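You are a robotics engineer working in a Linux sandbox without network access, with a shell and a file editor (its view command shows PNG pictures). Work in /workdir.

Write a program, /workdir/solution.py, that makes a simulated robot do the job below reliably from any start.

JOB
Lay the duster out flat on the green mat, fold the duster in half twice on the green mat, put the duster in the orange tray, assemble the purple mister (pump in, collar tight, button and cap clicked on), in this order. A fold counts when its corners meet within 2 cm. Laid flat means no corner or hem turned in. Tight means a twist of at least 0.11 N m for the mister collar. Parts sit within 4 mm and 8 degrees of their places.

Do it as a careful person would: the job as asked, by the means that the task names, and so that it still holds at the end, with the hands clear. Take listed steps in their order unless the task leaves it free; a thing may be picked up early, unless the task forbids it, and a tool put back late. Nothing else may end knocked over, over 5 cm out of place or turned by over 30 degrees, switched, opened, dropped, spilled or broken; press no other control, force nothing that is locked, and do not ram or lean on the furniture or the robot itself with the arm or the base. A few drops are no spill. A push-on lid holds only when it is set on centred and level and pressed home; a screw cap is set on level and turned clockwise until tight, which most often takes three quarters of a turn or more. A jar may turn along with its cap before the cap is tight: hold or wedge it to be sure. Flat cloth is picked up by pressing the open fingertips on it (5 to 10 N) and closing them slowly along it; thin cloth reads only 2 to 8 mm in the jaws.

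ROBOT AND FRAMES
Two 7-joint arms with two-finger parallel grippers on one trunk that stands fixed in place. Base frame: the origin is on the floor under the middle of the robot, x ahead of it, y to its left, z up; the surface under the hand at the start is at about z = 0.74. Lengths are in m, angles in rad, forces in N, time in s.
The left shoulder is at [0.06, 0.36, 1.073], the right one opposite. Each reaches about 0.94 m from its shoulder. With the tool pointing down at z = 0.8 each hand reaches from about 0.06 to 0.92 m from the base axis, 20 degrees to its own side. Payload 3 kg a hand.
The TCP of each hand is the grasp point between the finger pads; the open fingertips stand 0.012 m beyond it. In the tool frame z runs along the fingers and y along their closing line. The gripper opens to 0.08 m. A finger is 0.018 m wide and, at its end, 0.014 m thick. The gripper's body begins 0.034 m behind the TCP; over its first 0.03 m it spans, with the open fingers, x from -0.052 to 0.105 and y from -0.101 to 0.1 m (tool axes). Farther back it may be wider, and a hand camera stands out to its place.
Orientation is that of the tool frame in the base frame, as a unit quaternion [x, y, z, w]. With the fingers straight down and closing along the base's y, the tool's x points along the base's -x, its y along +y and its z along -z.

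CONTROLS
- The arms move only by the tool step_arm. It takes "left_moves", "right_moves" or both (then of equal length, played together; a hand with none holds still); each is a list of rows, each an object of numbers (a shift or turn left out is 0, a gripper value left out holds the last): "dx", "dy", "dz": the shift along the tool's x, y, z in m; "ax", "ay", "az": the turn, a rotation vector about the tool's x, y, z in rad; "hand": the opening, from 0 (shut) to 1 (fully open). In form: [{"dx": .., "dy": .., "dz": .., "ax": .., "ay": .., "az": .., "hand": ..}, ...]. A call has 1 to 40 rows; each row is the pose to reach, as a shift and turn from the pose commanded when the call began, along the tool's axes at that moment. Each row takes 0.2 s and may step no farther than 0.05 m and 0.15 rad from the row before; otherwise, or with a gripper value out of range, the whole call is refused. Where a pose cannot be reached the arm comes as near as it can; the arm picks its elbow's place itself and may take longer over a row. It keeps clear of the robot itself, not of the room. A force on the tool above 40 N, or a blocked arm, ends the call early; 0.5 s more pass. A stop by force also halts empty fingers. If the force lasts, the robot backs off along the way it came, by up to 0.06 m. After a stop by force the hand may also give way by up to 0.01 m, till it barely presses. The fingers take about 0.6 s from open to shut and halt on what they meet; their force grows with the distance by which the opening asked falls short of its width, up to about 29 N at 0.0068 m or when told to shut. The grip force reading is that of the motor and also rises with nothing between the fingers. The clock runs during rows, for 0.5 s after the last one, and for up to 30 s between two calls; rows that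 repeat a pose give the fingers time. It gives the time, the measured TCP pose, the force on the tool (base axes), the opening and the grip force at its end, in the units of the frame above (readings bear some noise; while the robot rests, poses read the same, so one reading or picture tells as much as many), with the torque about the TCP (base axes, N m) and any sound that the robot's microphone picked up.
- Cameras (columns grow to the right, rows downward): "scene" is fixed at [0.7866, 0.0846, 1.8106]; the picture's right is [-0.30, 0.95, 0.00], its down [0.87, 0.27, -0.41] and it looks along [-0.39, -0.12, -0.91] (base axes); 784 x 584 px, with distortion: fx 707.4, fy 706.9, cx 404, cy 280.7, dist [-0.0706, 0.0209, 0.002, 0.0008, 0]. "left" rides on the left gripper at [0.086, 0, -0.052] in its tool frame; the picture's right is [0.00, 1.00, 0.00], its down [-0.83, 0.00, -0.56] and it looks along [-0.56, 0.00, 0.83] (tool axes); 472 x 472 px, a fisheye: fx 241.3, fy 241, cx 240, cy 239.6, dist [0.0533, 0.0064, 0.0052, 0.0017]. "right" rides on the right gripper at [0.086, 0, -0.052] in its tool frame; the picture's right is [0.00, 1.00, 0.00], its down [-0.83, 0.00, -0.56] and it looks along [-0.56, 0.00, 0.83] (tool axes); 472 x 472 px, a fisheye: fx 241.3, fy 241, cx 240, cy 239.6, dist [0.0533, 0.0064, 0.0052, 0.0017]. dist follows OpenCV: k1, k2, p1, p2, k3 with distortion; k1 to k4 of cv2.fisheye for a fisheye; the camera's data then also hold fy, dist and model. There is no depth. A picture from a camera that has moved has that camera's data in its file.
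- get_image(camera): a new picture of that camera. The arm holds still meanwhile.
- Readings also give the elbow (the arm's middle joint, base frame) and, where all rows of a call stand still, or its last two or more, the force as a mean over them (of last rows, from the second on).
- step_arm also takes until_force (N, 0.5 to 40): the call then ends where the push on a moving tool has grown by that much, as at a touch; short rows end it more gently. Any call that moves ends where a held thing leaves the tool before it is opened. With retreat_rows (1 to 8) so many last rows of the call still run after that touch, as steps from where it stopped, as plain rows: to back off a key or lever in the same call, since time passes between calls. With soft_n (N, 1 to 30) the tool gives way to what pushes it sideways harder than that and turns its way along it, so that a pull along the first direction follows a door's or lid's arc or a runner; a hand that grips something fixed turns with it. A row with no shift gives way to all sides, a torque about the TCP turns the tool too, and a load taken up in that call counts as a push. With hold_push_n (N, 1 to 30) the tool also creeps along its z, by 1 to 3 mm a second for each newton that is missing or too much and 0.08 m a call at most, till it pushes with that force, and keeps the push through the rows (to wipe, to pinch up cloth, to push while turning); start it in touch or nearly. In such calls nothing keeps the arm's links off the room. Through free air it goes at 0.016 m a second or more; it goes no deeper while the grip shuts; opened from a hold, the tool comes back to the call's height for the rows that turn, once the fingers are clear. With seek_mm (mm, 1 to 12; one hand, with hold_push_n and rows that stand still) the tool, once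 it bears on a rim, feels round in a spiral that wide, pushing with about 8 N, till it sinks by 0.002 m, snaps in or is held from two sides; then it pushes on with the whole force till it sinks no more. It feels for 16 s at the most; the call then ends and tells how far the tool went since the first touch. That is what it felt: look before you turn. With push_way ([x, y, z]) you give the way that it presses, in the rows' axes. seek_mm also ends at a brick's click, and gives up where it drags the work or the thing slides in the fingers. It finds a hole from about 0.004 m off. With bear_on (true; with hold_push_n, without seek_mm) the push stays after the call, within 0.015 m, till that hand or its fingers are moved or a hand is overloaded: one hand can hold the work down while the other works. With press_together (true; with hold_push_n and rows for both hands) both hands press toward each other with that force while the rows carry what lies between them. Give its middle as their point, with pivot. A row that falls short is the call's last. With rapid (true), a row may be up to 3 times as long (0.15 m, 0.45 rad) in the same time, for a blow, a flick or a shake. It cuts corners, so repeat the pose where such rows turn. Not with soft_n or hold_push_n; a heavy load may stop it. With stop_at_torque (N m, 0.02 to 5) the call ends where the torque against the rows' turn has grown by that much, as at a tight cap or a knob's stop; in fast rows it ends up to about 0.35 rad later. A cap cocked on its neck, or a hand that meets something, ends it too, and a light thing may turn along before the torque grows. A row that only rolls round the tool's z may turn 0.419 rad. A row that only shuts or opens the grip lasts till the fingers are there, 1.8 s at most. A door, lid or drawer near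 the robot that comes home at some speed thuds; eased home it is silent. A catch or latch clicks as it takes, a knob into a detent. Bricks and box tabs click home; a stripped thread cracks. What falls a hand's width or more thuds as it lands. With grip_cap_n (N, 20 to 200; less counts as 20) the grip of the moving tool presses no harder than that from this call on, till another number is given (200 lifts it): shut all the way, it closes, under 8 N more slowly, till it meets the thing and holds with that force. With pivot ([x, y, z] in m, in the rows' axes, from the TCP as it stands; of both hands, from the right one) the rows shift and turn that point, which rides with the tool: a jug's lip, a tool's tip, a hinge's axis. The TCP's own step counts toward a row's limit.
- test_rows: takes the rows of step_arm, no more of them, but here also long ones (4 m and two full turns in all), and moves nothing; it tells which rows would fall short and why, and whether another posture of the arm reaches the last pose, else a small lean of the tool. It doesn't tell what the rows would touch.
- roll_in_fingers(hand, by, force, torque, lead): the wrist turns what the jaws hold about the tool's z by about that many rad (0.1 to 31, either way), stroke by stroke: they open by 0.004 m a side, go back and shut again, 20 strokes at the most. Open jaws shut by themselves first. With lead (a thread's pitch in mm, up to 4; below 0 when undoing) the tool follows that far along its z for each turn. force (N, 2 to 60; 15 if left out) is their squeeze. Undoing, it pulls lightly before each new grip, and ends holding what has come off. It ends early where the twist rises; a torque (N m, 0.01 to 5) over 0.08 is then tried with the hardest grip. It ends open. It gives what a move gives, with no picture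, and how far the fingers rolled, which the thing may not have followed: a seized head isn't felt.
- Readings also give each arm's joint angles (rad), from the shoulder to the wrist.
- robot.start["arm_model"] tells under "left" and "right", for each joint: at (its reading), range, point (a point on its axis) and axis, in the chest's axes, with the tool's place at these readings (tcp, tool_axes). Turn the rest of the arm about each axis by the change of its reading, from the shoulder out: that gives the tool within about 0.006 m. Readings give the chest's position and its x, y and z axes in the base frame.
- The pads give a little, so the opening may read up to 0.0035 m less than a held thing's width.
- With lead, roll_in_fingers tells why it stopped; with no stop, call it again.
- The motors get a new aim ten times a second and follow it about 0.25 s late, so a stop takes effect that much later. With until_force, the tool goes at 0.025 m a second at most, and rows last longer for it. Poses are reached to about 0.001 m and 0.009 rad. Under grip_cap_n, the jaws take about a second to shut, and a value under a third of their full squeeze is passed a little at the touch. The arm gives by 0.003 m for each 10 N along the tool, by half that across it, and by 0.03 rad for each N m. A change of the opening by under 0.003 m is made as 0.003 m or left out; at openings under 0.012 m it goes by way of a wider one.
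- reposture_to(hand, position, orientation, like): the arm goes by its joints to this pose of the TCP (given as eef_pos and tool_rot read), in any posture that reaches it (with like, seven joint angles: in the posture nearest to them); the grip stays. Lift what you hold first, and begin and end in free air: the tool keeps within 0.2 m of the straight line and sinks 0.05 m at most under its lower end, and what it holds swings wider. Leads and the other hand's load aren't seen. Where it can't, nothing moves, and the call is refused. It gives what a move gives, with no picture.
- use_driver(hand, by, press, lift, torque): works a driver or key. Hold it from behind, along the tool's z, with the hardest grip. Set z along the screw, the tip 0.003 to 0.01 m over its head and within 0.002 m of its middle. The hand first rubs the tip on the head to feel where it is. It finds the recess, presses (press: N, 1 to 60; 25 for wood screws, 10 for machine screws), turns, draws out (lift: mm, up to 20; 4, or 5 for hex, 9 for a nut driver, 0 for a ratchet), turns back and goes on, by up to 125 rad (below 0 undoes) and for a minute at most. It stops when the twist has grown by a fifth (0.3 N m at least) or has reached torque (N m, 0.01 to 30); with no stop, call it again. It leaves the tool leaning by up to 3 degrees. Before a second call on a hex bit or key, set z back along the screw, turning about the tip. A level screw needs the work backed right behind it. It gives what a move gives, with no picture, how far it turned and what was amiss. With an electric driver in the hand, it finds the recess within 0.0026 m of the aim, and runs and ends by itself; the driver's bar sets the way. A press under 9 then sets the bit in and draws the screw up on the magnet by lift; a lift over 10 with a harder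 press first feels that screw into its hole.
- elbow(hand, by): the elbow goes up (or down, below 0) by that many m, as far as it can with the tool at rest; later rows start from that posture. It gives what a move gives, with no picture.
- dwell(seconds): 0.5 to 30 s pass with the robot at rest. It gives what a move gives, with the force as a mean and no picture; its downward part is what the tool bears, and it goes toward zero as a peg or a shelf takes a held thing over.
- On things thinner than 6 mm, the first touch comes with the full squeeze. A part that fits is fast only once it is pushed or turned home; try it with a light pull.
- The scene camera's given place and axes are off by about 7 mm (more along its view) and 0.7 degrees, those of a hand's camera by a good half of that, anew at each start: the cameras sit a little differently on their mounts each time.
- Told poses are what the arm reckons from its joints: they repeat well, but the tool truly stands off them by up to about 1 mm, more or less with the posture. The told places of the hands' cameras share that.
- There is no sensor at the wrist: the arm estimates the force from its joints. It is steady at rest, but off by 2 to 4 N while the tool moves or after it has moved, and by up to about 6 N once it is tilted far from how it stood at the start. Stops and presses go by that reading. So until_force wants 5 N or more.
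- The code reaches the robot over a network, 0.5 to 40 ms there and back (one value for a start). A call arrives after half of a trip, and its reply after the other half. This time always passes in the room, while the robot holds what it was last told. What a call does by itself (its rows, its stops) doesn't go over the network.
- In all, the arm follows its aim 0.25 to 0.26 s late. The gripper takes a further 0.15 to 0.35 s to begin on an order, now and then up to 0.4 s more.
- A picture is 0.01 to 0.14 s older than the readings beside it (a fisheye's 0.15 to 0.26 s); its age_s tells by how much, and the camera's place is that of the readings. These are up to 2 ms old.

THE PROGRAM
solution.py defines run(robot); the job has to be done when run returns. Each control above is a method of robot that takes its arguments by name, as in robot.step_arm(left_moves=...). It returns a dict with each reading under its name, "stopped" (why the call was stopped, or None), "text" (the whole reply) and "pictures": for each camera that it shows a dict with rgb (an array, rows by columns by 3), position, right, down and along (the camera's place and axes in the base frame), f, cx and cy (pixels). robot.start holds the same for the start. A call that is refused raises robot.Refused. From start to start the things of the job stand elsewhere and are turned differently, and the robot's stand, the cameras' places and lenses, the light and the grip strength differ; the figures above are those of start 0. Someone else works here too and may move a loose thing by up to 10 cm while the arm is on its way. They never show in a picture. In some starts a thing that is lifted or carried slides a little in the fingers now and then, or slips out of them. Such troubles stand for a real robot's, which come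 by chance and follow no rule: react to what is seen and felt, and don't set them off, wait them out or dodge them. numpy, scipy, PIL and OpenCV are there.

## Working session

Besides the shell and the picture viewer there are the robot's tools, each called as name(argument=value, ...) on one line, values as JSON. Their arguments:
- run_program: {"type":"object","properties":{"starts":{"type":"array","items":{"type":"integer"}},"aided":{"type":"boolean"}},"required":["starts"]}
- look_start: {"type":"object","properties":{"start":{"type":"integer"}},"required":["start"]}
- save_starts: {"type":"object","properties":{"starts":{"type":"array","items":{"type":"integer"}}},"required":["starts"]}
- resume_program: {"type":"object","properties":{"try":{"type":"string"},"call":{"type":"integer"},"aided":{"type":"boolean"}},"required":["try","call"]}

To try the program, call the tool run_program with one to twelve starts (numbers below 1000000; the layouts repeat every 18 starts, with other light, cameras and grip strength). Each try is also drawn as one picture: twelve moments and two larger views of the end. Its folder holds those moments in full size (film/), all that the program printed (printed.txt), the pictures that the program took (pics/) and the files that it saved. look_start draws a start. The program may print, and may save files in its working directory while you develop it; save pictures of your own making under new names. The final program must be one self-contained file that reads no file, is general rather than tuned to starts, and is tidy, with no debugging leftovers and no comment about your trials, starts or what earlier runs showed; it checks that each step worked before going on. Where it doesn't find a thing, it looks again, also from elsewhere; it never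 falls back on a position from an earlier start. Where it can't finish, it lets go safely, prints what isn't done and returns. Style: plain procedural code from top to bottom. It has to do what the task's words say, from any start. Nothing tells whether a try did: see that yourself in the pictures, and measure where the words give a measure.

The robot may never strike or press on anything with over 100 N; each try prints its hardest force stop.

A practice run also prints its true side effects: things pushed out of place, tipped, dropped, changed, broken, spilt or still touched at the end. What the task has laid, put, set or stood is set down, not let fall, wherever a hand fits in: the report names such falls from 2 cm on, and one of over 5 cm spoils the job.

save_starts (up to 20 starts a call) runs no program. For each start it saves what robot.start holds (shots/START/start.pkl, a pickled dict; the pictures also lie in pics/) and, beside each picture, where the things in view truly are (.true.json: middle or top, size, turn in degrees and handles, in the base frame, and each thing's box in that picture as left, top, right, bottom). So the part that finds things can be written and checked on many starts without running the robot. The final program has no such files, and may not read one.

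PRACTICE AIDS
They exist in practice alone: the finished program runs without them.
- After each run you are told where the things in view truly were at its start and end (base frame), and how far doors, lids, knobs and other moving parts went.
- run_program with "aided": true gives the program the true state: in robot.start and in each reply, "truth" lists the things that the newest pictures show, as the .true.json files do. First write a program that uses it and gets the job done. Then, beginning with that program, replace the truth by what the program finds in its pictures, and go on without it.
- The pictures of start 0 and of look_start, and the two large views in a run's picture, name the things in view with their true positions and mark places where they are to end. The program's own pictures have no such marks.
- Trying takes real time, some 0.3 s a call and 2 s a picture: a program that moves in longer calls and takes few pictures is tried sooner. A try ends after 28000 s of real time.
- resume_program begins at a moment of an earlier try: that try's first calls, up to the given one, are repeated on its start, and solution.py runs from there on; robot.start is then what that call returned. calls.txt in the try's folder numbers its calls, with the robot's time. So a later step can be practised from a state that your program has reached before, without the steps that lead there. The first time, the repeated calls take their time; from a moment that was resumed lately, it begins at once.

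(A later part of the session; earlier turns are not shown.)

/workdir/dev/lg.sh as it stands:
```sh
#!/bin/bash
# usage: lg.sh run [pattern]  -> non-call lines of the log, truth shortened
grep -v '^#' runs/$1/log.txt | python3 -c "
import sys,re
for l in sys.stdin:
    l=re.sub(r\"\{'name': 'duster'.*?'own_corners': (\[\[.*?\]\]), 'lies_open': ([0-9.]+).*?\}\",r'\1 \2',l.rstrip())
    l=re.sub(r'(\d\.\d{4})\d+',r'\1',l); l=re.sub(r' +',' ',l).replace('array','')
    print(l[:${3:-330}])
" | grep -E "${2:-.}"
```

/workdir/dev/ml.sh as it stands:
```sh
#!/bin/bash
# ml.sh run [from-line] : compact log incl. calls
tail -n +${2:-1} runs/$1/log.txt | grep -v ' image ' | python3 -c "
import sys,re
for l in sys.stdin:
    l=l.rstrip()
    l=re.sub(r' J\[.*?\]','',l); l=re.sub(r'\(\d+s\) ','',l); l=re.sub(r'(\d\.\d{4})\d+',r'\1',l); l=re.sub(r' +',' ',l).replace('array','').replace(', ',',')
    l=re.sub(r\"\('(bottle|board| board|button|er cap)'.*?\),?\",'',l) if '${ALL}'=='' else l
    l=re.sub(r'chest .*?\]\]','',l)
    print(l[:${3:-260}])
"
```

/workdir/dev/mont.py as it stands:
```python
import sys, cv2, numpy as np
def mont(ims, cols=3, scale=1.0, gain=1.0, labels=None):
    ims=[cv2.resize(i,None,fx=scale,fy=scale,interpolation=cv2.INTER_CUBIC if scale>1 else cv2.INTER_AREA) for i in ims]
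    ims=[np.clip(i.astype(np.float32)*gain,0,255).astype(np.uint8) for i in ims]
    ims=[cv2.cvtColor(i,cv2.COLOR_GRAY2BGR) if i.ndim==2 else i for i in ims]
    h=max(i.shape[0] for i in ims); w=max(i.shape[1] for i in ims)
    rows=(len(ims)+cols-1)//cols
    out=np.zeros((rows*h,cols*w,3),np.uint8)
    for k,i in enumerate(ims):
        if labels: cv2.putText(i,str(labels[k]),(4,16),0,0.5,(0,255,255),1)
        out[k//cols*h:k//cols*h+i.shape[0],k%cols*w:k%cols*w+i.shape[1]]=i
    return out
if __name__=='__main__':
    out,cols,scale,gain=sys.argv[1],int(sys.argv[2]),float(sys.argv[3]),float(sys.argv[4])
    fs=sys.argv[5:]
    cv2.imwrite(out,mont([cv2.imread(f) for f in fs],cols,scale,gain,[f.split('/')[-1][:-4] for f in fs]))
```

```bash
cd /workdir && dev/lg.sh 048_start13 'PLAN|CLOSE|HELD|AIM|PECK|TRUE|PUSHED|ON |STROKE|SEATED|REFUSED|POSTURE' 200 | head -120
```

```text
ON pump [ 1.5 2.5 -0.2 9.3 8.4 -1.4] 0.23 [-26.5 141.6 13.1]
PLAN pump right [ 0.508 -0.187 0.88 1.212 0.008 0.021] fit 6.99 clear 0.015 held [ 0. 0. 0.009 0.0543 -0. -0.9985] ready True
CLOSE pump p18 [ 0.3 1.2 -0.1] 0.91 [1.3 3.4 2.6] [-1.7 0.8 2.5] False
HELD pump p20 [-1. 1.4 1.4 -0.4 1.4 -0. ] 0.75 err felt [-0.8 1.6 -2.2] seen [-1.5 1.7 -0.9]
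HELD pump p21 [ 0.6 1.3 -0.6 0.7 1.4 0.1] 0.73 err felt [-1.3 1.5 -0.7] seen [-1.3 1.7 -1.3]
HELD pump p22 [ 1.9 1.6 -1.7 1.8 1.7 0.1] 0.5 err felt [-1.7 2. -1.1] seen [-1.4 2. -2.9]
AIM pump [ 0.489 -0.039 0.892 1.178 -0.043 0.018] [-0.7 1.7] 0.89 [-1.1 0.9 1. ] survey [-0.5 -0.3 0.5]
PECK pump [0. 0.] [0.2 0.2 1.9] [0.2, -1.0, 0.3] False
 TRUE pump (([-1., 1.]), 0.83, 1, 'bottle', [0.49, -0.038], 0, 'pump', (([-1., 1.]), 1))
ON pump [-0.4 -0.7 1.9 -1.1 -2.6 -0.1] 0.89 [0.6 1.1 0.9]
SEATED pump
PLAN collar right [ 0.384 -0.056 0.755 0. 0. -0. ] fit 7.12 clear 0.015 held [ 0. 0. 0.0045 -0. 0. -1. ] ready True
CLOSE collar p29 [0.3 0.4 0. ] 1.28 [0.5 1. 1.8] [0.3 0.6 1.8] False
HELD collar p31 [-0.1 1.1 0. -1.1 0.1 0. ] 1.29 err felt [-1.3 -0.4 -1.2] seen [-1.4 0.7 -1.1]
HELD collar p32 [-0. 1.5 -0.1 -0.7 0.1 0. ] 1.29 err felt [-1.3 -0.6 -1.4] seen [-1.3 0.9 -1.4]
AIM collar [ 0.489 -0.038 0.878 0. -0. -0. ] [3.9 0.3] 0.58 [0.8 0.7 2.5] survey [-1. 0.5 0.5]
PECK collar [0. 0.] [-0.6 0.3 11. ] [-1.2, -0.6, 1.0] False
 TRUE collar (([1., 1.]), 0.888, 0, 'bottle', [0.49, -0.038], 0, 'pump', (([-1., 1.]), 0))
PUSHED collar [ 0.2 0.7 10.4] [-2.4, -1.6, 8.9] False
PECK collar [-0.4 -0.2] [-0.1 -0.1 2. ] [-1.3, -0.9, 1.4] False
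 TRUE collar (([1., 0.]), 0.878, 1, 'bottle', [0.491, -0.037], 1, 'pump', (([0., 0.]), 1))
PUSHED collar [0.2 0.2 1.9] [-2.7, -1.6, 7.7] False
ON collar [ 0.9 -1. 2.2 -2.1 -0.9 -0. ] 0.83 [-0.3 -0.5 1.7]
SEATED collar
STROKE 0 [0.14 0.04 0.16 0.22 0.22 0.12] 0.15 [ 0.4896 -0.0372 0.8802]
STROKE 1 [-0.09 0.11 -0.05 0. 0.04 0.16] 0.028 [ 0.4894 -0.0361 0.8783]
STROKE 2 [0.11 0.03 0.09 0.1 0.63 0.47] 0.238 [ 0.4909 -0.0353 0.8756]
STROKE 3 [0.23 0.55 0.13 0.3 0.39 0.37] 0.328 [ 0.4909 -0.0362 0.8698]
ON button [0. 0. 0. 0. 0. 0.] 0.0 [-73.2 151.8 151. ]
PLAN button right [ 0.567 -0.187 0.76 3.127 -0.129 0.201] fit 0.81 clear 0.001 held [-0.004 0. 0.012 0.9801 -0. -0.1987] ready False
CLOSE button p45 [-1.2 0.7 0. ] 0.33 [-2.4 -0.8 1.3] [-1.1 -1.5 1.3] True
PLAN button right [ 0.422 0.09 0.757 1.567 0. -0. ] fit 4.94 clear 0.0118 held [ 0. -0. 0.0045 -0. -1. 0. ] ready False
CLOSE button p52 [-1. 1.4 -0.6] 0.9 [-1.6 1.1 1. ] [-0.6 -0.3 1.6] False
PLAN button right [ 4.170e-01 9.100e-02 7.610e-01 3.138e+00 -3.000e-03 -7.000e-01] fit 6.21 clear 0.015 held [-0.002 -0. 0.009 -0.7648 0. -0.6442] ready True
CLOSE button p53 [-1.1 -1.2 -0.1] 0.88 [-2.7 -0.1 1.5] [-1.6 1.1 1.6] False
HELD button p55 [-0.6 0.5 0.8 1.1 -2.5 -1.2] 0.69 err felt [-0.2 -0.3 -3. ] seen [-0.8 0.2 -2.3]
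HELD button p56 [ 1. 0.7 0.8 -2.5 -2.9 3.3] 0.62 err felt [-0.1 -0.5 -2.5] seen [ 1. 0.2 -1.8]
AIM button [ 0.497 -0.035 0.904 3.142 0. 0.871] [ 1.2 -1.6] 0.5 [ 0.3 -0.8 0.6] survey [-1.2 0.8 0.5]
PECK button [0. 0.] [-0. -0.2 10.6] [0.6, -0.5, 1.9] False
 TRUE button (([-2., -1.]), 0.907, 180, 'bottle', [0.49, -0.036], 0, 'pump', (([-1., 0.]), 0))
PECK button [0.8 0.1] [ 1.1 0.7 10.6] [1.2, 0.3, 1.6] False
 TRUE button (([-1., 0.]), 0.907, 180, 'bottle', [0.49, -0.036], 0, 'pump', (([-1., 0.]), 0))
PECK button [-0.8 0.1] [-0.6 0.3 10.5] [1.4, -0.5, 1.9] False
 TRUE button (([-3., 0.]), 0.907, 180, 'bottle', [0.49, -0.036], 0, 'pump', (([-1., 0.]), 0))
PECK button [ 0.7 -0.1] [ 1.1 0.7 10.6] [2.3, -0.1, 0.8] False
 TRUE button (([-1., 0.]), 0.907, 180, 'bottle', [0.49, -0.036], 0, 'pump', (([-1., 0.]), 0))
PECK button [ 0.8 -0.2] [ 1. -0.3 10.4] [1.9, 0.1, 0.7] False
 TRUE button (([-1., -1.]), 0.907, 180, 'bottle', [0.49, -0.036], 0, 'pump', (([-1., 0.]), 0))
PECK button [0.2 0.4] [ 0.3 0.5 10.4] [1.0, -1.0, 1.2] False
 TRUE button (([-2., 0.]), 0.907, 179, 'bottle', [0.49, -0.036], 0, 'pump', (([0., 0.]), 0))
PECK button [-1.1 -0.3] [-0.5 -0.7 10.4] [1.1, -1.0, 1.5] False
 TRUE button (([-3., -1.]), 0.907, 180, 'bottle', [0.49, -0.036], 0, 'pump', (([-1., 0.]), 0))
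PECK button [-1.4 -0.1] [-1.9 -0.4 10.4] [1.2, -0.5, -0.3] False
 TRUE button (([-4., -1.]), 0.907, 180, 'bottle', [0.49, -0.036], 0, 'pump', (([-1., 0.]), 0))
PECK button [-1.2 0. ] [-1.1 0.6 10.2] [0.8, -1.2, 1.4] False
 TRUE button (([-3., 0.]), 0.907, 180, 'bottle', [0.49, -0.036], 0, 'pump', (([-1., 0.]), 0))
PECK button [-1.1 -0.3] [-1. -0.3 10.5] [1.5, -0.7, 0.6] False
 TRUE button (([-3., -1.]), 0.907, 180, 'bottle', [0.49, -0.036], 0, 'pump', (([0., 0.]), 0))
PECK button [ 1.8 -0.1] [ 1.6 0.6 10.6] [0.1, -1.5, 1.2] False
 TRUE button (([-1., 0.]), 0.907, 180, 'bottle', [0.49, -0.036], 0, 'pump', (([-1., 0.]), 0))
PECK button [ 0.4 -0.7] [-0. -0.1 10.6] [0.8, -0.5, 1.2] False
 TRUE button (([-2., -1.]), 0.907, 180, 'bottle', [0.49, -0.036], 0, 'pump', (([-1., 0.]), 0))
PECK button [ 1.8 -0.3] [ 2.3 -0.2 10.3] [1.5, -0.5, -0.6] False
 TRUE button (([ 0., -1.]), 0.907, 180, 'bottle', [0.49, -0.036], 0, 'pump', (([0., 0.]), 0))
PECK button [ 0.5 -0.9] [ 1.4 -0.9 10.4] [1.3, -0.9, 0.8] False
 TRUE button (([-1., -2.]), 0.907, 180, 'bottle', [0.49, -0.036], 0, 'pump', (([0., 0.]), 0))
PECK button [ 0.4 -0.9] [ 0.1 -0.7 10.2] [2.0, -0.5, 1.3] False
 TRUE button (([-2., -1.]), 0.907, 180, 'bottle', [0.49, -0.036], 0, 'pump', (([0., 0.]), 0))
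PECK button [-1.9 0.4] [-1.1 0.4 10.4] [1.3, -1.4, 2.6] False
 TRUE button (([-3., 0.]), 0.907, 180, 'bottle', [0.49, -0.036], 0, 'pump', (([0., 0.]), 0))
PECK button [-0.2 1. ] [ 0.1 0.7 10.5] [1.2, -1.0, 1.0] False
 TRUE button (([-2., 0.]), 0.907, 180, 'bottle', [0.49, -0.036], 0, 'pump', (([-1., 0.]), 0))
PECK button [-2.1 0.4] [-1.6 1.2 10.5] [2.1, -1.3, 0.2] False
 TRUE button (([-4., 0.]), 0.907, 180, 'bottle', [0.49, -0.036], 0, 'pump', (([-1., 0.]), 0))
PECK button [-2.1 0.3] [-2.1 0.2 10.5] [-1.3, 0.1, -1.1] False
 TRUE button (([-4., 0.]), 0.907, 180, 'bottle', [0.49, -0.036], 0, 'pump', (([-1., 0.]), 0))
PECK button [ 1.5 -0.1] [ 0.7 0.5 10.5] [0.7, -1.6, 0.7] False
 TRUE button (([-1., 0.]), 0.907, 180, 'bottle', [0.49, -0.036], 0, 'pump', (([-1., 0.]), 0))
PECK button [ 1.6 -0.2] [ 1.8 -0.2 10.4] [0.0, -2.3, 0.9] False
 TRUE button (([ 0., -1.]), 0.907, 180, 'bottle', [0.49, -0.036], 0, 'pump', (([0., 0.]), 0))
PECK button [-0.5 1.2] [-0.5 1.3 10.6] [2.0, -0.8, -0.2] False
 TRUE button (([-2., 1.]), 0.907, 180, 'bottle', [0.49, -0.036], 0, 'pump', (([0., 0.]), 0))
PECK button [-1.3 -1. ] [-0.4 -0.7 10.4] [1.5, 0.2, -0.4] False
 TRUE button (([-3., -1.]), 0.907, 180, 'bottle', [0.49, -0.036], 0, 'pump', (([0., 0.]), 0))
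PECK button [-1.4 -1. ] [-1.4 -1. 10.5] [2.4, 0.5, 1.0] False
 TRUE button (([-3., -2.]), 0.907, 180, 'bottle', [0.49, -0.036], 0, 'pump', (([0., 0.]), 0))
PECK button [ 0.6 -1. ] [ 1.4 -1. 10.5] [0.3, -1.2, 2.0] False
 TRUE button (([-1., -2.]), 0.907, 180, 'bottle', [0.49, -0.036], 0, 'pump', (([0., 0.]), 0))
PECK button [2.5 0.6] [ 2.7 1.1 10.4] [-0.1, -0.4, 1.3] False
 TRUE button (([1., 0.]), 0.907, 180, 'bottle', [0.49, -0.036], 0, 'pump', (([0., 0.]), 0))
PECK button [ 0.5 -1.1] [ 0.4 -0.4 10.5] [1.2, -1.8, -0.8] False
 TRUE button (([-2., -1.]), 0.907, 180, 'bottle', [0.49, -0.036], 0, 'pump', (([0., 0.]), 0))
PECK button [-2.9 -0.1] [-2.6 -0. 10.4] [0.6, -0.4, 0.9] False
 TRUE button (([-5., -1.]), 0.907, 180, 'bottle', [0.49, -0.036], 0, 'pump', (([0., 0.]), 0))
PECK button [ 0.5 -1.3] [ 0.5 -1. 10.5] [0.2, -1.7, 0.2] False
 TRUE button (([-2., -2.]), 0.907, 180, 'bottle', [0.49, -0.036], 0, 'pump', (([0., 0.]), 0))
PECK button [3. 0.1] [ 2.8 -0. 10.3] [-0.1, -1.4, 0.6] False
 TRUE button (([ 1., -1.]), 0.907, 180, 'bottle', [0.49, -0.036], 0, 'pump', (([0., 0.]), 0))
PECK button [0.5 1.4] [ 0.2 1.3 10.3] [1.4, -1.8, 0.8] False
 TRUE button (([-2., 1.]), 0.907, 180, 'bottle', [0.49, -0.036], 0, 'pump', (([0., 0.]), 0))
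PECK button [-2.5 0.9] [-1.8 1. 10.3] [-0.1, -0.9, 1.5] False
 TRUE button (([-4., 0.]), 0.907, 180, 'bottle', [0.49, -0.036], 0, 'pump', (([0., 0.]), 0))
PECK button [-2.6 -0.9] [-1.9 -0.9 10.5] [1.5, 0.4, 1.3] False
 TRUE button (([-4., -1.]), 0.907, 180, 'bottle', [0.49, -0.036], 0, 'pump', (([0., 0.]), 0))
PECK button [ 2.4 -1. ] [ 2.8 -0.6 10.4] [0.1, -1.2, 1.5] False
 TRUE button (([ 1., -1.]), 0.907, 180, 'bottle', [0.49, -0.036], 0, 'pump', (([0., 0.]), 0))
PECK button [-0.5 -1.5] [-0.1 -1.4 10.8] [-0.8, -0.5, 1.5] False
 TRUE button (([-2., -2.]), 0.907, 179, 'bottle', [0.49, -0.036], 0, 'pump', (([0., 0.]), 0))
PECK button [-2.8 0.8] [-2.6 0.7 10.4] [0.7, -0.6, 2.0] False
 TRUE button (([-5., 0.]), 0.907, 180, 'bottle', [0.49, -0.036], 0, 'pump', (([0., 0.]), 0))
PECK button [2.1 0.6] [ 2.7 0.7 10.6] [1.4, 0.2, 1.2] False
 TRUE button (([1., 0.]), 0.907, 180, 'bottle', [0.49, -0.036], 0, 'pump', (([0., 0.]), 0))
PECK button [1.5 1.4] [ 1.8 1. 10.6] [0.5, -0.6, 1.2] False
 TRUE button (([ 0., -1.]), 0.907, 180, 'bottle', [0.49, -0.035], 0, 'pump', (([ 0., -1.]), 0))
PECK button [-3. -0.7] [-3.2 -0.4 10.3] [1.0, -1.9, 1.1] False
 TRUE button (([-5., -2.]), 0.907, 180, 'bottle', [0.49, -0.035], 0, 'pump', (([ 0., -1.]), 0))
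PECK button [ 1.1 -0.1] [ 1.9 0.2 10.3] [1.3, -1.2, 0.7] False
 TRUE button (([ 0., -1.]), 0.907, 180, 'bottle', [0.49, -0.036], 0, 'pump', (([0., 0.]), 0))
PECK button [-1.4 -0.1] [-1.2 0.1 10.5] [1.5, -0.6, 2.2] False
 TRUE button (([-3., -2.]), 0.907, 180, 'bottle', [0.49, -0.035], 0, 'pump', (([ 0., -1.]), 0))
```

```bash
cd /workdir && dev/lg.sh 048_start13 'PLAN|CLOSE|HELD|AIM|PECK|TRUE|PUSHED|ON |STROKE|SEATED|REFUSED|POSTURE|HOLLOW button' 180 > /tmp/a.txt; grep -n 'HOLLOW' /tmp/a.txt | head -20; grep -c PECK /tmp/a.txt; tail -28 /tmp/a.txt
```

```text
2:HOLLOW button [0. 0. 0.18 8.65]
13:HOLLOW button [0. 0. 0.26 9.09]
32:HOLLOW button [ 0. 0. 0.25 10.39]
35:HOLLOW button [0.38 3.06 0.63 4.38]
38:HOLLOW button [0.52 3.79 0.21 3.57]
41:HOLLOW button [0.24 3.52 0.35 4.99]
135:HOLLOW button [ 1.07 55.29 0. 0. ]
138:HOLLOW button [ 0. 0. 0.55 76.97]
139:HOLLOW button [0.69 3. 0.36 4.92]
142:HOLLOW button [0.12 3.72 0.23 3.72]
144:HOLLOW button [-0. 54.76 0. 0. ]
147:HOLLOW button [-3.000e-02 8.787e+01 0.000e+00 0.000e+00]
70
HELD cap p146 [ 0.2 1.1 -0.4 -0.1 0.2 0.1] 0.73 err felt [-1.4 0.5 -0.4] seen [-1.1 1.6 -0.8]
HELD cap p147 [-0.3 1.2 0.1 -0.4 0.1 0.4] 0.73 err felt [-1.5 0.6 -1.5] seen [-1.8 1.8 -1.3]
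AIM cap [ 0.487 -0.042 0.896 1.178 0.802 -0.332] [-0.2 2.2] 0.66 [-0.9 2.5 -1.9] survey [-0.7 0.4 0.5]
PECK cap [0. 0.] [0.3 0.4 8.1] [1.6, 1.1, 0.6] False
 TRUE cap (([0., 3.]), 0.902, 1, 'bottle', [0.491, -0.035], 0, 'pump', (([-1., -1.]), 0))
PECK cap [-0.4 -0.8] [-0.5 -0.4 8.2] [1.1, 1.1, 0.3] False
 TRUE cap (([-1., 2.]), 0.902, 1, 'bottle', [0.491, -0.035], 0, 'pump', (([-1., -1.]), 0))
PECK cap [0.6 1.5] [0.8 1.3 8.2] [1.9, 1.1, -0.8] False
 TRUE cap (([0., 4.]), 0.902, 1, 'bottle', [0.491, -0.035], 0, 'pump', (([-1., 0.]), 0))
PECK cap [-0.4 -1.5] [-0.4 -0.8 8.1] [0.9, -0.6, -0.2] False
 TRUE cap (([-1., 2.]), 0.902, 1, 'bottle', [0.491, -0.035], 0, 'pump', (([-1., -1.]), 0))
PECK cap [-0.7 -2.1] [-0.7 -2.5 6.8] [-0.6, 0.7, -0.7] False
 TRUE cap (([-1., 0.]), 0.901, 1, 'bottle', [0.491, -0.035], 0, 'pump', (([-1., -1.]), 0))
PECK cap [-0.4 1.4] [0.4 1.8 8.2] [-0.6, -2.0, 0.5] False
 TRUE cap (([0., 4.]), 0.902, 1, 'bottle', [0.491, -0.035], 0, 'pump', (([0., 0.]), 0))
PECK cap [ 0.9 -0.8] [ 1.3 -0.6 7.1] [1.3, -0.4, -0.3] False
 TRUE cap (([1., 2.]), 0.901, 2, 'bottle', [0.491, -0.035], 0, 'pump', (([-1., -1.]), 0))
PECK cap [-0.9 0.9] [-0.7 0.7 7.9] [2.2, 1.0, 0.5] False
 TRUE cap (([-1., 3.]), 0.902, 2, 'bottle', [0.491, -0.035], 0, 'pump', (([ 0., -1.]), 0))
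PECK cap [-1.6 -1.5] [-1.2 -1.5 7.9] [0.8, 0.5, 0.0] False
 TRUE cap (([-2., 1.]), 0.902, 1, 'bottle', [0.491, -0.035], 0, 'pump', (([ 0., -1.]), 0))
PECK cap [1.4 2.8] [1.4 2.5 8. ] [-0.2, 0.8, -0.5] False
 TRUE cap (([1., 5.]), 0.902, 2, 'bottle', [0.491, -0.035], 1, 'pump', (([0., 0.]), 1))
PECK cap [ 0.5 -1.8] [ 0.8 -2.1 3.8] [0.7, 0.4, -0.5] False
 TRUE cap (([0., 1.]), 0.898, 2, 'bottle', [0.491, -0.035], 0, 'pump', (([-1., -1.]), 0))
PUSHED cap [ 1.5 -2.2 2.3] [-0.2, -0.3, 13.7] True
ON cap [ 0.6 -1. 2.3 -1. -1. -0. ] 0.81 [-0.4 -0.6 1.8]
SEATED cap
```

```bash
cd /workdir && for s in 0 6; do echo == $s; dev/lg.sh 048_start$s 'PLAN|CLOSE|HELD|AIM|PECK|PUSHED|ON |STROKE|SEATED|REFUSED|POSTURE' 150 | awk '/PECK/{n++; if(n>2){last=$0; next}} !/PECK/{if(n>2) print "   ... " n " pecks, last: " last; n=0} {print}' | head -60; done
```

```text
== 0
ON pump [ 0.7 0.3 -3. 5.6 -1. -0.3] 0.08 [-22.1 149.3 9.3]
PLAN pump right [ 0.46 -0.337 0.878 0.956 0. -0. ] fit 6.99 clear 0.015 held [ 0. -0. 0.009 0.066 -0. -0.9978] ready True
CLOSE pump p18 [-0.2 0.3 0. ] 0.94 [ 4. 1.3 -0. ] [ 3.1 1.1 -0.1] False
HELD pump p20 [-1. -0.9 0.7 -0.8 -1.4 -0. ] 0.57 err felt [-1.7 -1. -0.2] seen [-1.9 -0.6 0.5]
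HELD pump p21 [ 0.8 -1. -1.3 0.2 -1.2 0. ] 0.33 err felt [-1.1 -0.8 -0.6] seen [-0.4 -0.8 -1.8]
AIM pump [ 0.442 -0.187 0.89 0.785 -0.047 0.047] [ 0. -0.5] 0.87 [ 1.3 0.3 -0.5] survey [1.3 1.1 0.5]
PECK pump [0. 0.] [ 0.2 -0.1 1.2] [-2.6, -1.5, 0.0] False
ON pump [ 1.8 0.1 -0.9 5. 0.1 -0.2] 0.68 [-2.4 1.5 -1.7]
SEATED pump
PLAN collar right [ 0.369 -0.254 0.763 0.262 0. -0. ] fit 7.15 clear 0.015 held [ 0. -0. 0.006 -0. 0. -1. ] ready True
CLOSE collar p28 [-2.2 -0.4 3.2] 1.2 [-1.1 -0.2 3.3] [1.2 0.3 0.2] False
HELD collar p30 [-4. -0.8 -1.3 -0.8 -1.7 0. ] 1.16 err felt [1.3 1.1 1.4] seen [-2.8 0.2 0.2]
HELD collar p31 [ 0.9 -0.8 -0.2 -0.1 -1.6 0. ] 1.16 err felt [-2.5 0.9 0.3] seen [-1.6 -0. 0.1]
HELD collar p32 [ 1.1 -0.6 -0.2 -0.2 -1.8 0. ] 1.17 err felt [-3.2 0.8 -0.4] seen [-2.1 0.1 -0.7]
AIM collar [ 0.438 -0.188 0.879 0.393 0.006 -0.014] [3.4 0.2] 0.58 [2.5 0.6 0.6] survey [1.3 1.4 0.5]
PECK collar [0. 0.] [ 0.3 -0.2 9. ] [-2.6, -0.1, 0.2] False
PUSHED collar [0.8 0.3 7.2] [-3.2, -1.0, 9.9] False
PECK collar [-0.3 -0.1] [-0.5 0.4 6.9] [-1.6, -1.7, 1.0] False
PUSHED collar [-0.8 0.5 4. ] [-1.9, -3.0, -0.3] False
PECK collar [-0.2 -0.4] [0.8 1. 6.3] [-2.8, 0.1, -1.1] False
PUSHED collar [-0.2 -0.1 0.3] [-0.8, -1.6, -0.6] False
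ON collar [-1.1 -0.4 0.4 -0.8 2.7 -0.1] 0.81 [ 1.1 1.4 -0.1]
SEATED collar
STROKE 0 [-0.11 -0.03 -0.14 -0.15 -0.04 -0.1 ] -0.095 [ 0.4426 -0.1865 0.8815]
STROKE 1 [-0.08 -0.03 0.08 -0.13 -0.09 -0.08] -0.055 [ 0.4424 -0.1865 0.8785]
STROKE 2 [-0.15 -0.13 -0.04 -0.06 0.2 0.24] 0.01 [ 0.4456 -0.1845 0.8761]
STROKE 3 [ 0.11 -0.08 0.35 0.19 0.1 0.33] 0.167 [ 0.4451 -0.1854 0.8741]
ON button [0. 0. 0. 0. 0. 0.] 0.0 [ 89.3 -1.6 143. ]
PLAN button right [ 0.357 -0.183 0.764 -0.654 -0.061 -0.079] fit 6.99 clear 0.0122 held [-0. -0. 0.0075 -0.0998 0. -0.995 ] ready True
CLOSE button p46 [-1. 0.8 -0.1] 0.99 [1.3 0.6 0. ] [ 2.3 -0.2 0.2] False
HELD button p48 [-6.6 -1.1 2.5 1.1 -1.2 -0.1] 0.51 err felt [-0.5 0.3 0.7] seen [-7.1 -0.9 3.2]
HELD button p49 [ 6.6 -0.1 -4. -5.3 -7.6 1.2] 0.47 err felt [-6.9 0.2 3.5] seen [-0.3 0.1 -0.5]
HELD button p50 [-4.2 -1.4 3.2 10.3 -2.1 -0.8] 0.57 err felt [-0.2 1.1 -1.4] seen [-4.4 -0.3 1.9]
HELD button p51 [-1.6 -1.4 0.2 -0.3 0.5 0. ] 0.54 err felt [-4.1 0.4 2.6] seen [-5.8 -1. 2.8]
AIM button [ 0.444 -0.184 0.904 -0.785 -0.124 -0.124] [-0.5 -2.2] 0.83 [ 0.8 -0.8 -1.2] survey [1.3 1.4 0.5]
PECK button [0. 0.] [0.3 0.6 1.3] [-2.8, 0.0, 1.8] False
PUSHED button [-0.1 1.4 -0.1] [-4.1, 0.5, 13.2] True
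ON button [-0.2 -0.1 1. -2.1 -0.6 -0. ] 0.82 [0.9 0.8 1. ]
SEATED button
PLAN cap right [ 0.402 -0.328 0.77 2.369 -0.07 -0.072] fit 4.79 clear 0.0119 held [ 0.008 -0. 0.0075 0.995 -0. 0.0998] ready False
CLOSE cap p58 [-1.9 3.6 -4.9] 0.89 [-0.5 3.1 -4.1] [ 1.3 -0.5 0.8] False
PLAN cap right [ 0.633 -0.065 0.766 -0.034 -0.118 0.7 ] fit 5.88 clear 0.01 held [ 0.006 -0. 0.015 -0.7648 0. -0.6442] ready True
CLOSE cap p65 [-0.2 -0.6 0.8] 1.0 [ 0.1 -0.5 0.8] [ 0.3 0.1 -0. ] False
HELD cap p67 [ 0.2 -0.3 0.7 -0.9 -0.5 1.1] 0.56 err felt [-1.1 -0.4 0.3] seen [-1. -0.6 0.9]
HELD cap p68 [-0. -0.2 0.6 -0.8 -0.4 0.9] 0.59 err felt [-0.8 -0.9 0.5] seen [-0.9 -1.1 1.1]
AIM cap [ 0.45 -0.191 0.91 2.356 0.616 0.616] [-4.1 2.2] 0.52 [-2.1 3.1 -4.6] survey [2. 0.9 0.5]
PECK cap [0. 0.] [-0. 0.5 6.8] [-0.2, -2.8, 0.5] False
PECK cap [ 0.6 -0.7] [ 1.6 -0.3 2.7] [2.7, -3.8, 1.0] False
PUSHED cap [ 2.1 -1.1 1.2] [0.7, -4.6, 15.8] True
ON cap [ 0.2 -2.8 2.6 3.3 -8.6 -0.7] 0.52 [1.5 1.3 0.1]
PLAN cap right [ 0.451 -0.209 0.916 1.552 0.101 0.06 ] fit 6.68 clear 0.0101 held [-0. 0. 0.018 0.05 -0. -0.9988] ready True
CLOSE cap p76 [-0.4 -1.9 0.6] 0.81 [ 1.1 -0.6 0.7] [1.5 1.3 0.1] False
HELD cap p78 [-2. -1.4 -0.2 -1.1 -1.4 -0. ] 0.84 err felt [ 1. -0.4 -0.1] seen [-1. -1.8 -0.2]
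HELD cap p79 [-0.7 -1.6 0.3 -2. -0.4 -0. ] 0.85 err felt [-0.7 0.3 -0.2] seen [-1.4 -1.3 0.1]
HELD cap p80 [-0.3 -1.5 0.3 -0.9 -1. -0. ] 0.84 err felt [-0.1 0.1 -0.6] seen [-0.4 -1.4 -0.3]
AIM cap [ 0.449 -0.206 0.914 1.571 -0.03 0. ] [2.7 6.8] 0.09 [ 2. 7.8 -33.7] survey [ -0.7 0.1 -32.5]
PECK cap [0. 0.] [ 0.3 0.4 23.5] [-3.2, -1.0, 0.3] False
PECK cap [-0.1 -0.9] [ 0.4 -0.7 23.8] [-1.4, 0.3, -2.1] False
   ... 45 pecks, last: PECK cap [2.7 4.2] [ 2.6 4. 23.5] [-3.0, -1.3, -1.7] False
PLAN cap right [ 0.317 -0.07 0.757 1.526 0. -0. ] fit 4.74 clear 0.015 held [ 0.01 -0. 0.0105 0.9999 0. 0.0137] ready False
== 6
ON pump [ 0.1 0.4 -1. 1.5 1.2 -0. ] 0.25 [-20.1 146.1 11. ]
PLAN pump right [ 0.409 -0.337 0.878 0.952 -0.007 -0.01 ] fit 7.0 clear 0.015 held [ 0. -0. 0.009 0.0445 0. -0.999 ] ready True
CLOSE pump p18 [0.3 0.1 0.1] 0.95 [3.2 1.3 0.4] [ 2. -0.8 0.2] False
HELD pump p20 [-0.6 -1. 0.5 1.8 -1.3 0.1] 0.59 err felt [-0.2 -1.1 -0. ] seen [-2.5 -0.8 0.3]
HELD pump p21 [ 2.3 -1.1 -1.7 1.6 -1.3 0.1] 0.38 err felt [ 0.3 -1.2 0.3] seen [ 1.3 -1.1 -1.5]
AIM pump [ 0.39 -0.188 0.89 0.785 -0.031 0.031] [1. 0.2] 0.88 [ 1.2 -0.2 -0.6] survey [ 0.2 -0.2 0.5]
PECK pump [0. 0.] [-0.1 0.2 1.1] [-0.4, 0.6, 0.8] False
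ON pump [ 1.6 0.8 0.4 0.6 0.2 -0. ] 0.73 [-0.6 -0.3 -0.6]
SEATED pump
PLAN collar left [ 0.348 -0.322 0.764 -1.047 -0.173 -0.1 ] fit 5.74 clear 0.0117 held [-0.004 0. 0.0075 -0.1987 -0. -0.9801] ready True
CLOSE collar p28 [-1.2 3.3 2.8] 0.96 [-0.6 2.9 3.3] [ 0.6 -0.4 0.5] False
HELD collar p30 [-2.3 1. -1. -1.2 -0.2 0.3] 1.11 err felt [ 2.2 0.2 -0.2] seen [-0.1 1.2 -1.2]
HELD collar p31 [ 0.1 1.3 0.2 -0.2 0. 0. ] 0.72 err felt [-0.2 -0.5 -1.3] seen [-0. 0.8 -1. ]
HELD collar p32 [ 2.3 0.8 -1.2 -2.1 1.4 0.5] 0.73 err felt [-0.2 -0.6 -1.8] seen [ 2.1 0.3 -3. ]
AIM collar [ 0.387 -0.181 0.88 -1.178 -0.204 -0.085] [ 0.5 -1.5] 0.58 [0.5 0.9 3.4] survey [0.4 0.1 0.5]
PECK collar [0. 0.] [ 0.4 -0.6 10.9] [2.3, -0.7, 1.5] False
PUSHED collar [-0. -0.2 7. ] [1.3, 0.6, 4.5] False
PECK collar [-0.3 0.8] [-0.1 0.2 7.1] [0.5, 0.2, 0.6] False
PUSHED collar [-0.3 -0.1 1.4] [0.2, 3.0, 7.8] False
ON collar [-0.3 -0.5 1.2 -0.6 0.6 -0. ] 0.79 [ 0.1 -0.2 0.7]
SEATED collar
STROKE 0 [-0.19 -0.13 -0.03 -0.08 0. -0.03] -0.077 [ 0.3909 -0.1865 0.881 ]
STROKE 1 [-0.03 0.07 -0.01 0.1 -0.08 0.02] 0.012 [ 0.3906 -0.1873 0.8785]
STROKE 2 [-0.18 0.03 -0.01 -0.03 0.33 0.23] 0.062 [ 0.3917 -0.1849 0.8734]
STROKE 3 [0.31 0.24 0.14 0.16 0.21 0.14] 0.2 [ 0.3919 -0.187 0.8732]
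ON button [-0. -0. -0. -0. -0. -0.] 0.01 [ -9.6 85.8 143. ]
PLAN button right [ 0.401 -0.274 0.764 1.178 0. -0. ] fit 6.37 clear 0.0062 held [ 0. 0. 0.0075 -0. -0. -1. ] ready True
CLOSE button p45 [0. 0. 0.] 0.0 [67.2 -3.6 0.8] [67.2 -3.6 0.8] False
ON button [-0.3 -0.4 -0. -0.1 -0.1 -0. ] 0.01 [ 57.3 82.4 143. ]
PLAN button right [ 0.334 -0.269 0.767 1.963 0.37 0.153] fit 6.4 clear 0.011 held [ 0.006 -0. 0.009 -0.3894 -0. -0.9211] ready True
CLOSE button p51 [ 0.1 0.5 -0.2] 0.97 [ 0.3 -0.9 0.3] [ 0.3 -1.4 0.5] False
HELD button p53 [-3.4 -0.3 -0. 0.9 1.3 -0.4] 0.66 err felt [ 1.7 -0.4 1. ] seen [-1.8 -0.7 1. ]
HELD button p54 [-0.7 0. -0.1 0.8 1.5 -0.3] 0.67 err felt [-2.2 -0.7 1.1] seen [-2.8 -0.6 1. ]
HELD button p55 [-0.5 -0.7 1.3 -8.8 1.2 4.5] 0.73 err felt [-2.2 -0.3 0.3] seen [-2.7 -0.9 1.6]
AIM button [ 0.393 -0.187 0.908 3.534 -0.146 0.353] [-0.6 0.6] 0.5 [-0. 0.4 -0.6] survey [ 0.6 -0.2 0.5]
PECK button [0. 0.] [ 0.6 -0. 0.2] [-0.5, -0.1, 0.0] True
ON button [ 0.1 -0.5 1.3 -3.5 0. -0.1] 0.59 [-0.4 0.3 1.3]
SEATED button
PLAN cap left [ 0.327 -0.216 0.772 -0.057 -0.034 -0.599] fit 3.1 clear 0.013 held [-0.004 0. 0.012 0. 1. -0. ] ready False
CLOSE cap p62 [ 2.1 2.1 -1.7] 0.66 [ 1.6 1. -0.8] [-0.5 -1.1 0.9] False
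REFUSED left [ 0.485 -0.062 1.03 -3.142 0. 0.601] [ 0.65 0.49 0.01 1.47 0.35 1.67 -2.54] it found no way there; nothing moved
NO POSTURE left [ 0.485 -0.062 1.03 -3.142 0. 0.601] [ 0.6524 0.4949 0.0063 1.4662 0.3523 1.6703
PLAN cap right [ 0.479 -0.071 0.763 1.564 0. -0. ] fit 4.98 clear 0.015 held [-0.01 0. 0.0045 1. 0. -0. ] ready False
CLOSE cap p69 [ 0.5 0.7 -0.4] 1.0 [0.5 0.1 0.5] [-0.1 -0.6 0.8] False
PLAN cap right [ 0.475 -0.063 0.763 1.563 0. -0. ] fit 4.98 clear 0.015 held [ 0. -0. 0.0045 0. 1. -0. ] ready False
CLOSE cap p76 [-0.1 0.1 0.3] 1.0 [ 0.8 -0. 1. ] [ 1. -0.1 0.6] False
PLAN cap right [ 4.750e-01 -6.300e-02 7.670e-01 1.573e+00 -7.000e-01 -1.000e-03] fit 6.01 clear 0.0106 held [-0.006 0. 0.006 -0.7648 -0. -0.6442] read
CLOSE cap p83 [0.6 0.7 0.1] 1.0 [ 0.7 -0.1 0.7] [ 0.1 -0.7 0.6] False
PLAN cap right [ 0.48 -0.066 0.763 1.559 0. -0. ] fit 4.98 clear 0.015 held [ 0. 0. 0.0045 0. 1. -0. ] ready False
CLOSE cap p90 [ 0.3 -0.1 0. ] 1.0 [ 0.4 -0.8 1.4] [ 0.2 -0.8 1.4] False
PLAN cap right [ 0.475 -0.064 0.767 1.576 -0.7 -0.004] fit 5.99 clear 0.0105 held [-0.006 0. 0.006 -0.7648 0. -0.6442] ready True
CLOSE cap p97 [ 0.9 1.2 -0. ] 1.0 [1. 0.4 1.1] [ 0.1 -0.8 1.1] False
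HELD cap p99 [-0. -0.1 -1.1 1.8 0.3 -2. ] 0.55 err felt [0.2 0.1 0.8] seen [ 0.1 -0. -0.3]
HELD cap p100 [-0.6 -0.2 -1.1 1.5 0.3 -1.7] 0.58 err felt [-0.8 -0. 0.9] seen [-1.4 -0.3 -0. ]
AIM cap [ 0.4 -0.19 0.895 2.749 0.333 0.805] [0.4 0.2] 0.33 [-0.1 1. -1.5] survey [-0.5 0.8 0.5]
PECK cap [0. 0.] [0.6 0.1 4.8] [1.5, 0.2, -0.1] False
PECK cap [-0.8 0.2] [-1.1 0.2 1.7] [0.7, 0.4, 0.3] False
PUSHED cap [-0.3 0.6 0. ] [-1.5, -1.0, 15.4] True
ON cap [ 4.8 -3.7 -2.3 9.6 0.3 -0.8] 0.05 [22.3 56.1 -0.8]
PLAN cap right [ 0.401 -0.51 0.803 0.792 -0.34 0.506] fit 5.34 clear 0.0053 held [-0.008 0. 0.0045 -0.4516 -0. -0.8922] ready True
```

```bash
cd /workdir && grep -n 'AIM cap' runs/048_start6/log.txt; n=$(grep -n 'AIM cap' runs/048_start6/log.txt | head -1 | cut -d: -f1); dev/ml.sh 048_start6 $n 220 | head -24; n=$(grep -n 'AIM cap' runs/048_start0/log.txt | head -1 | cut -d: -f1); dev/ml.sh 048_start0 $n 220 | head -22; cat dev/raw.py dev/off.py dev/ov.py
```

```text
603:AIM cap [ 0.4   -0.19   0.895  2.749  0.333  0.805] [0.4 0.2] 0.33 [-0.1  1.  -1.5] survey [-0.5  0.8  0.5]
AIM cap [ 0.4 -0.19 0.895 2.749 0.333 0.805] [0.4 0.2] 0.33 [-0.1 1. -1.5] survey [-0.5 0.8 0.5]
#486 t=640.8 n2 R [0.3999,-0.1897,0.9285] [2.75,0.33,0.8] F[2.3,1.5,0.1] w0.0278 | hardest press of base,trunk or arm so far: 42 N stops so far: 2,the hardest at 48 N
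#487 t=644.2 n16 {'until_force': 5} R [0.4006,-0.1892,0.8997] [2.75,0.34,0.8] F[1.5,0.2,-0.1] w0.0278 | hardest press of base,trunk or arm so far: 42 N stops so far: 2,the hardest at 48 N stopped in row 14 (right hand): 
PECK cap [0. 0.] [0.6 0.1 4.8] [1.5,0.2,-0.1] False
 TRUE cap (([1.,0.]),0.901,1,'bottle',[0.392,-0.186],0,'pump',(([1.,0.]),0))
#489 t=645.0 n1 R [0.4006,-0.1891,0.9023] [2.75,0.33,0.81] F[1.7,0.5,-0.8] w0.0278 | hardest press of base,trunk or arm so far: 42 N stops so far: 2,the hardest at 48 N
#490 t=646.0 n2 R [0.3983,-0.189,0.9034] [2.75,0.34,0.8] F[1.1,0.7,-0.4] w0.0278 | hardest press of base,trunk or arm so far: 42 N stops so far: 2,the hardest at 48 N
#491 t=646.9 n2 R [0.3994,-0.1896,0.9026] [2.75,0.34,0.8] F[0.8,0.6,-0.4] w0.0278 | hardest press of base,trunk or arm so far: 42 N stops so far: 2,the hardest at 48 N
#492 t=647.8 n2 R [0.3998,-0.1887,0.9024] [2.75,0.33,0.81] F[-0.4,0.6,-0.6] w0.0278 | hardest press of base,trunk or arm so far: 42 N stops so far: 2,the hardest at 48 N
#493 t=648.8 n2 R [0.3994,-0.1895,0.9031] [2.75,0.33,0.81] F[-0.6,0.8,-0.1] w0.0278 | hardest press of base,trunk or arm so far: 42 N stops so far: 2,the hardest at 48 N
#494 t=650.2 n5 {'until_force': 5} R [0.3989,-0.1891,0.8966] [2.75,0.33,0.81] F[0.7,0.4,0.3] w0.0278 | hardest press of base,trunk or arm so far: 42 N stops so far: 2,the hardest at 48 N stopped in row 5 (right hand): th
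PECK cap [-0.8 0.2] [-1.1 0.2 1.7] [0.7,0.4,0.3] False
 TRUE cap (([0.,0.]),0.897,1,'bottle',[0.392,-0.186],0,'pump',(([ 0.,-1.]),0))
#496 t=652.0 n6 {'hold_push_n': 14,'push_way': [0.7656,0.0018,0.6432]} R [0.3997,-0.1887,0.8949] [2.75,0.33,0.81] F[-1.5,-1.0,15.4] w0.0278 | heard: snap hardest press of base,trunk or arm so far: 42 N stops so far: 2,th
PUSHED cap [-0.3 0.6 0. ] [-1.5,-1.0,15.4] True
#497 t=653.6 n1 R [0.3996,-0.1889,0.895] [2.75,0.33,0.81] F[0.6,1.2,0.0] w0.0408 | hardest press of base,trunk or arm so far: 42 N stops so far: 2,the hardest at 48 N
#498 t=654.7 n2 R [0.3987,-0.1883,0.9506] [2.75,0.34,0.8] F[1.2,0.4,-1.0] w0.0408 | hardest press of base,trunk or arm so far: 42 N stops so far: 2,the hardest at 48 N
#499 t=655.5 n1 L [0.4006,0.4884,1.0801] [0.0,0.0,-0.0] F[2.2,0.4,-0.9] w0.0468 | hardest press of base,trunk or arm so far: 42 N stops so far: 2,the hardest at 48 N
#500 t=661.6 reposture_to n0 {'hand': 'right','position': [0.3737,-0.1911,0.9468],'like': [0.4877,-0.3954,0.0328,2.8548,-0.1319,0.6468,1.2721],'orientation': [0.3189,0.9464,-0.0159,0.0473]} R [0.3733,-0.1914,0.9466] [-0.
#501 t=662.5 n2 R [0.3742,-0.191,0.9465] [-0.65,-0.07,-0.08] F[-0.5,-1.7,-1.2] w0.0799 | hardest press of base,trunk or arm so far: 42 N stops so far: 2,the hardest at 48 N
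#503 t=664.8 reposture_to n0 {'hand': 'right','position': [0.3804,-0.2712,0.9086],'like': [0.2297,-0.1358,-0.0004,2.6557,0.1043,1.0147,0.1564],'orientation': [0.0,0.9800,1.2164e-17,-0.1986]} R [0.3801,-0.2713,0.909] [0.0
#504 t=665.8 n2 R [0.3809,-0.2709,0.9083] [0.0,0.0,0.4] F[1.4,0.8,0.2] w0.0799 | hardest press of base,trunk or arm so far: 42 N stops so far: 2,the hardest at 48 N
#506 t=666.6 n1 R [0.381,-0.2711,0.9463] [0.0,0.0,0.4] F[-0.3,0.5,-0.5] w0.0799 | hardest press of base,trunk or arm so far: 42 N stops so far: 2,the hardest at 48 N
#507 t=668.3 reposture_to n0 {'hand': 'right','position': [0.4147,-0.2560,0.9468],'like': [0.2726,-0.3705,0.0024,2.8486,0.0932,0.5785,-0.6009],'orientation': [-0.3889,0.9199,0.0194,0.0460]} R [0.4147,-0.2562,0.9467] [0.8
AIM cap [ 0.45 -0.191 0.91 2.356 0.616 0.616] [-4.1 2.2] 0.52 [-2.1 3.1 -4.6] survey [2. 0.9 0.5]
#328 t=412.2 n2 R [0.4464,-0.1897,0.9435] [2.36,0.61,0.62] F[1.9,-2.8,0.5] w0.0286 | stops so far: 1,the hardest at 40 N
#329 t=413.1 n2 R [0.4459,-0.1886,0.9435] [2.35,0.61,0.61] F[1.4,-2.4,-0.9] w0.0286 | stops so far: 1,the hardest at 40 N
#330 t=414.1 n2 R [0.4463,-0.1896,0.9435] [2.36,0.61,0.62] F[2.8,-3.1,0.0] w0.0286 | stops so far: 1,the hardest at 40 N
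#331 t=415.0 n2 R [0.446,-0.1888,0.9436] [2.35,0.62,0.61] F[2.4,-3.2,-0.2] w0.0286 | stops so far: 1,the hardest at 40 N
#332 t=418.1 n15 {'until_force': 5} R [0.4461,-0.1886,0.917] [2.35,0.61,0.61] F[-0.2,-2.8,0.5] w0.0286 | stops so far: 1,the hardest at 40 N stopped in row 13 (right hand): the force on the tool changed by as much as was
PECK cap [0. 0.] [-0. 0.5 6.8] [-0.2,-2.8,0.5] False
 TRUE cap (([-1.,2.]),0.902,1,'bottle',[0.443,-0.187],0,'pump',(([1.,0.]),0))
#334 t=418.9 n1 R [0.4463,-0.1887,0.9205] [2.36,0.61,0.62] F[0.4,-3.5,-1.3] w0.0286 | stops so far: 1,the hardest at 40 N
#335 t=419.9 n2 R [0.446,-0.1903,0.92] [2.35,0.61,0.61] F[2.3,-3.7,-0.6] w0.0286 | stops so far: 1,the hardest at 40 N
#336 t=420.8 n2 R [0.4469,-0.19,0.9197] [2.35,0.62,0.62] F[1.5,-4.3,0.3] w0.0286 | stops so far: 1,the hardest at 40 N
#337 t=422.4 n6 {'until_force': 5} R [0.4477,-0.1894,0.9129] [2.35,0.62,0.62] F[2.7,-3.8,1.0] w0.0286 | stops so far: 1,the hardest at 40 N stopped in row 5 (right hand): the force on the tool changed by as much as was a
PECK cap [ 0.6 -0.7] [ 1.6 -0.3 2.7] [2.7,-3.8,1.0] False
 TRUE cap (([0.,1.]),0.898,1,'bottle',[0.443,-0.187],1,'pump',(([1.,1.]),1))
#339 t=424.2 n6 {'hold_push_n': 14,'push_way': [0.7671,0.0007,0.6415]} R [0.4482,-0.1902,0.9114] [2.35,0.63,0.62] F[0.7,-4.6,15.8] w0.0286 | heard: snap stops so far: 1,the hardest at 40 N
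PUSHED cap [ 2.1 -1.1 1.2] [0.7,-4.6,15.8] True
#340 t=425.7 n1 R [0.4482,-0.1902,0.9115] [2.35,0.63,0.62] F[1.6,-3.2,-1.0] w0.0406 | stops so far: 1,the hardest at 40 N
#341 t=426.7 n2 R [0.4468,-0.1894,0.9674] [2.35,0.62,0.61] F[1.8,-2.1,0.4] w0.0406 | stops so far: 1,the hardest at 40 N
#342 t=427.4 n1 L [0.4001,0.4883,1.0799] [-0.0,0.0,0.0] F[0.9,0.3,-0.7] w0.08 | stops so far: 1,the hardest at 40 N
#343 t=433.2 reposture_to n0 {'hand': 'right','position': [0.3872,-0.2110,0.9468],'like': [0.4288,-0.3852,0.0227,2.8487,-0.1357,0.6369,1.2077],'orientation': [0.3189,0.9464,-0.0159,0.0473]} R [0.3871,-0.2107,0.9466] [-0.
#344 t=434.2 n2 R [0.3874,-0.2117,0.9465] [-0.65,-0.06,-0.08] F[-2.4,1.3,-2.2] w0.08 | stops so far: 1,the hardest at 40 N
#346 t=436.4 reposture_to n0 {'hand': 'right','position': [0.4339,-0.2710,0.9086],'like': [0.2029,0.0048,-0.0010,2.4861,0.0905,1.0450,0.1409],'orientation': [0.0,0.9800,1.2164e-17,-0.1986]} R [0.439,-0.27,0.9215] [0.02,0
exec(open('/workdir/dev/off.py').read())
# raw.py cols scale flip run:n,n ...
ims=[];lab=[]
for a in sys.argv[4:]:
    run,ns=a.split(':')
    for n in ns.split(','):
        if not os.path.exists(f'/workdir/runs/{run}/p{int(n):03d}.pkl'): continue
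        p=load(run,int(n)); im=bgr(p['rgb'],min(2.0,210/np.percentile(p['rgb'],97)))
        d=truth('duster')
        if d and p['camera']!='scene':
            for i,c in enumerate(d['own_corners']):
                q=project(p,np.array(c)); 
                if np.abs(q).max()<2000: cv2.circle(im,tuple(int(x) for x in q),4,[(255,255,0),(0,255,255),(255,0,0),(0,255,0)][i],-1)
        if sys.argv[3]=='1': im=np.ascontiguousarray(im[::-1,::-1])
        ims.append(im); lab.append(f'{run[9:]}:{n}')
cv2.imwrite('/workdir/v/a.png',mont(ims,int(sys.argv[1]),float(sys.argv[2]),1,lab))
"""exec this for offline work"""
import sys, glob
sys.path.insert(0, '/workdir/dev')
exec(open('/workdir/dev/devhead.py').read() + ''.join(open(f).read() for f in sorted(glob.glob('/workdir/src/*.py'))))
from mont import mont
def log(*a): print(*a)
np.set_printoptions(suppress=True, linewidth=200)
def load(run, n):
    p = pickle.load(open(f'/workdir/runs/{run}/p{n:03d}.pkl', 'rb'))
    if p.get('mount'): now['mount'] = p['mount']
    if p.get('mat') is not None: now['mat'] = p['mat']
    if p.get('mount'): get_cream(run, p)
    now['truth'] = p.get('truth') or []
    return p
def bgr(rgb, gain=1.0): return np.ascontiguousarray(np.clip(rgb[..., ::-1] * float(gain), 0, 255).astype(np.uint8))
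def overlay(p,kind,part,half=50,zoom=3,centre=None,col=True):
    u=project(p,part[:3] if centre is None else centre); im=bgr(p['rgb'],min(2.0,210/np.percentile(p['rgb'],97)))
    M=np.array([[zoom,0,zoom*(half-u[0])],[0,zoom,zoom*(half-u[1])]])
    im=cv2.warpAffine(im,M,(int(2*half*zoom),)*2,flags=cv2.INTER_CUBIC)
    pts,nr,px,sh=edges_near(p,kind,part,3,col)
    if len(pts):
        for a,b,s in zip(project(p,pts),px,sh):
            cv2.circle(im,tuple(np.round(M@np.r_[a,1]).astype(int).tolist()),1,(0,255,255),-1)
            if s>0.2: cv2.circle(im,tuple(np.round(M@np.r_[b,1]).astype(int).tolist()),1,(0,0,255),-1)
    return imException ignored on flushing sys.stdout:
BrokenPipeError: [Errno 32] Broken pipe
Traceback (most recent call last):
  File "<string>", line 8, in <module>
    print(l[:220])
    ~~~~~^^^^^^^^^
BrokenPipeError: [Errno 32] Broken pipe
```

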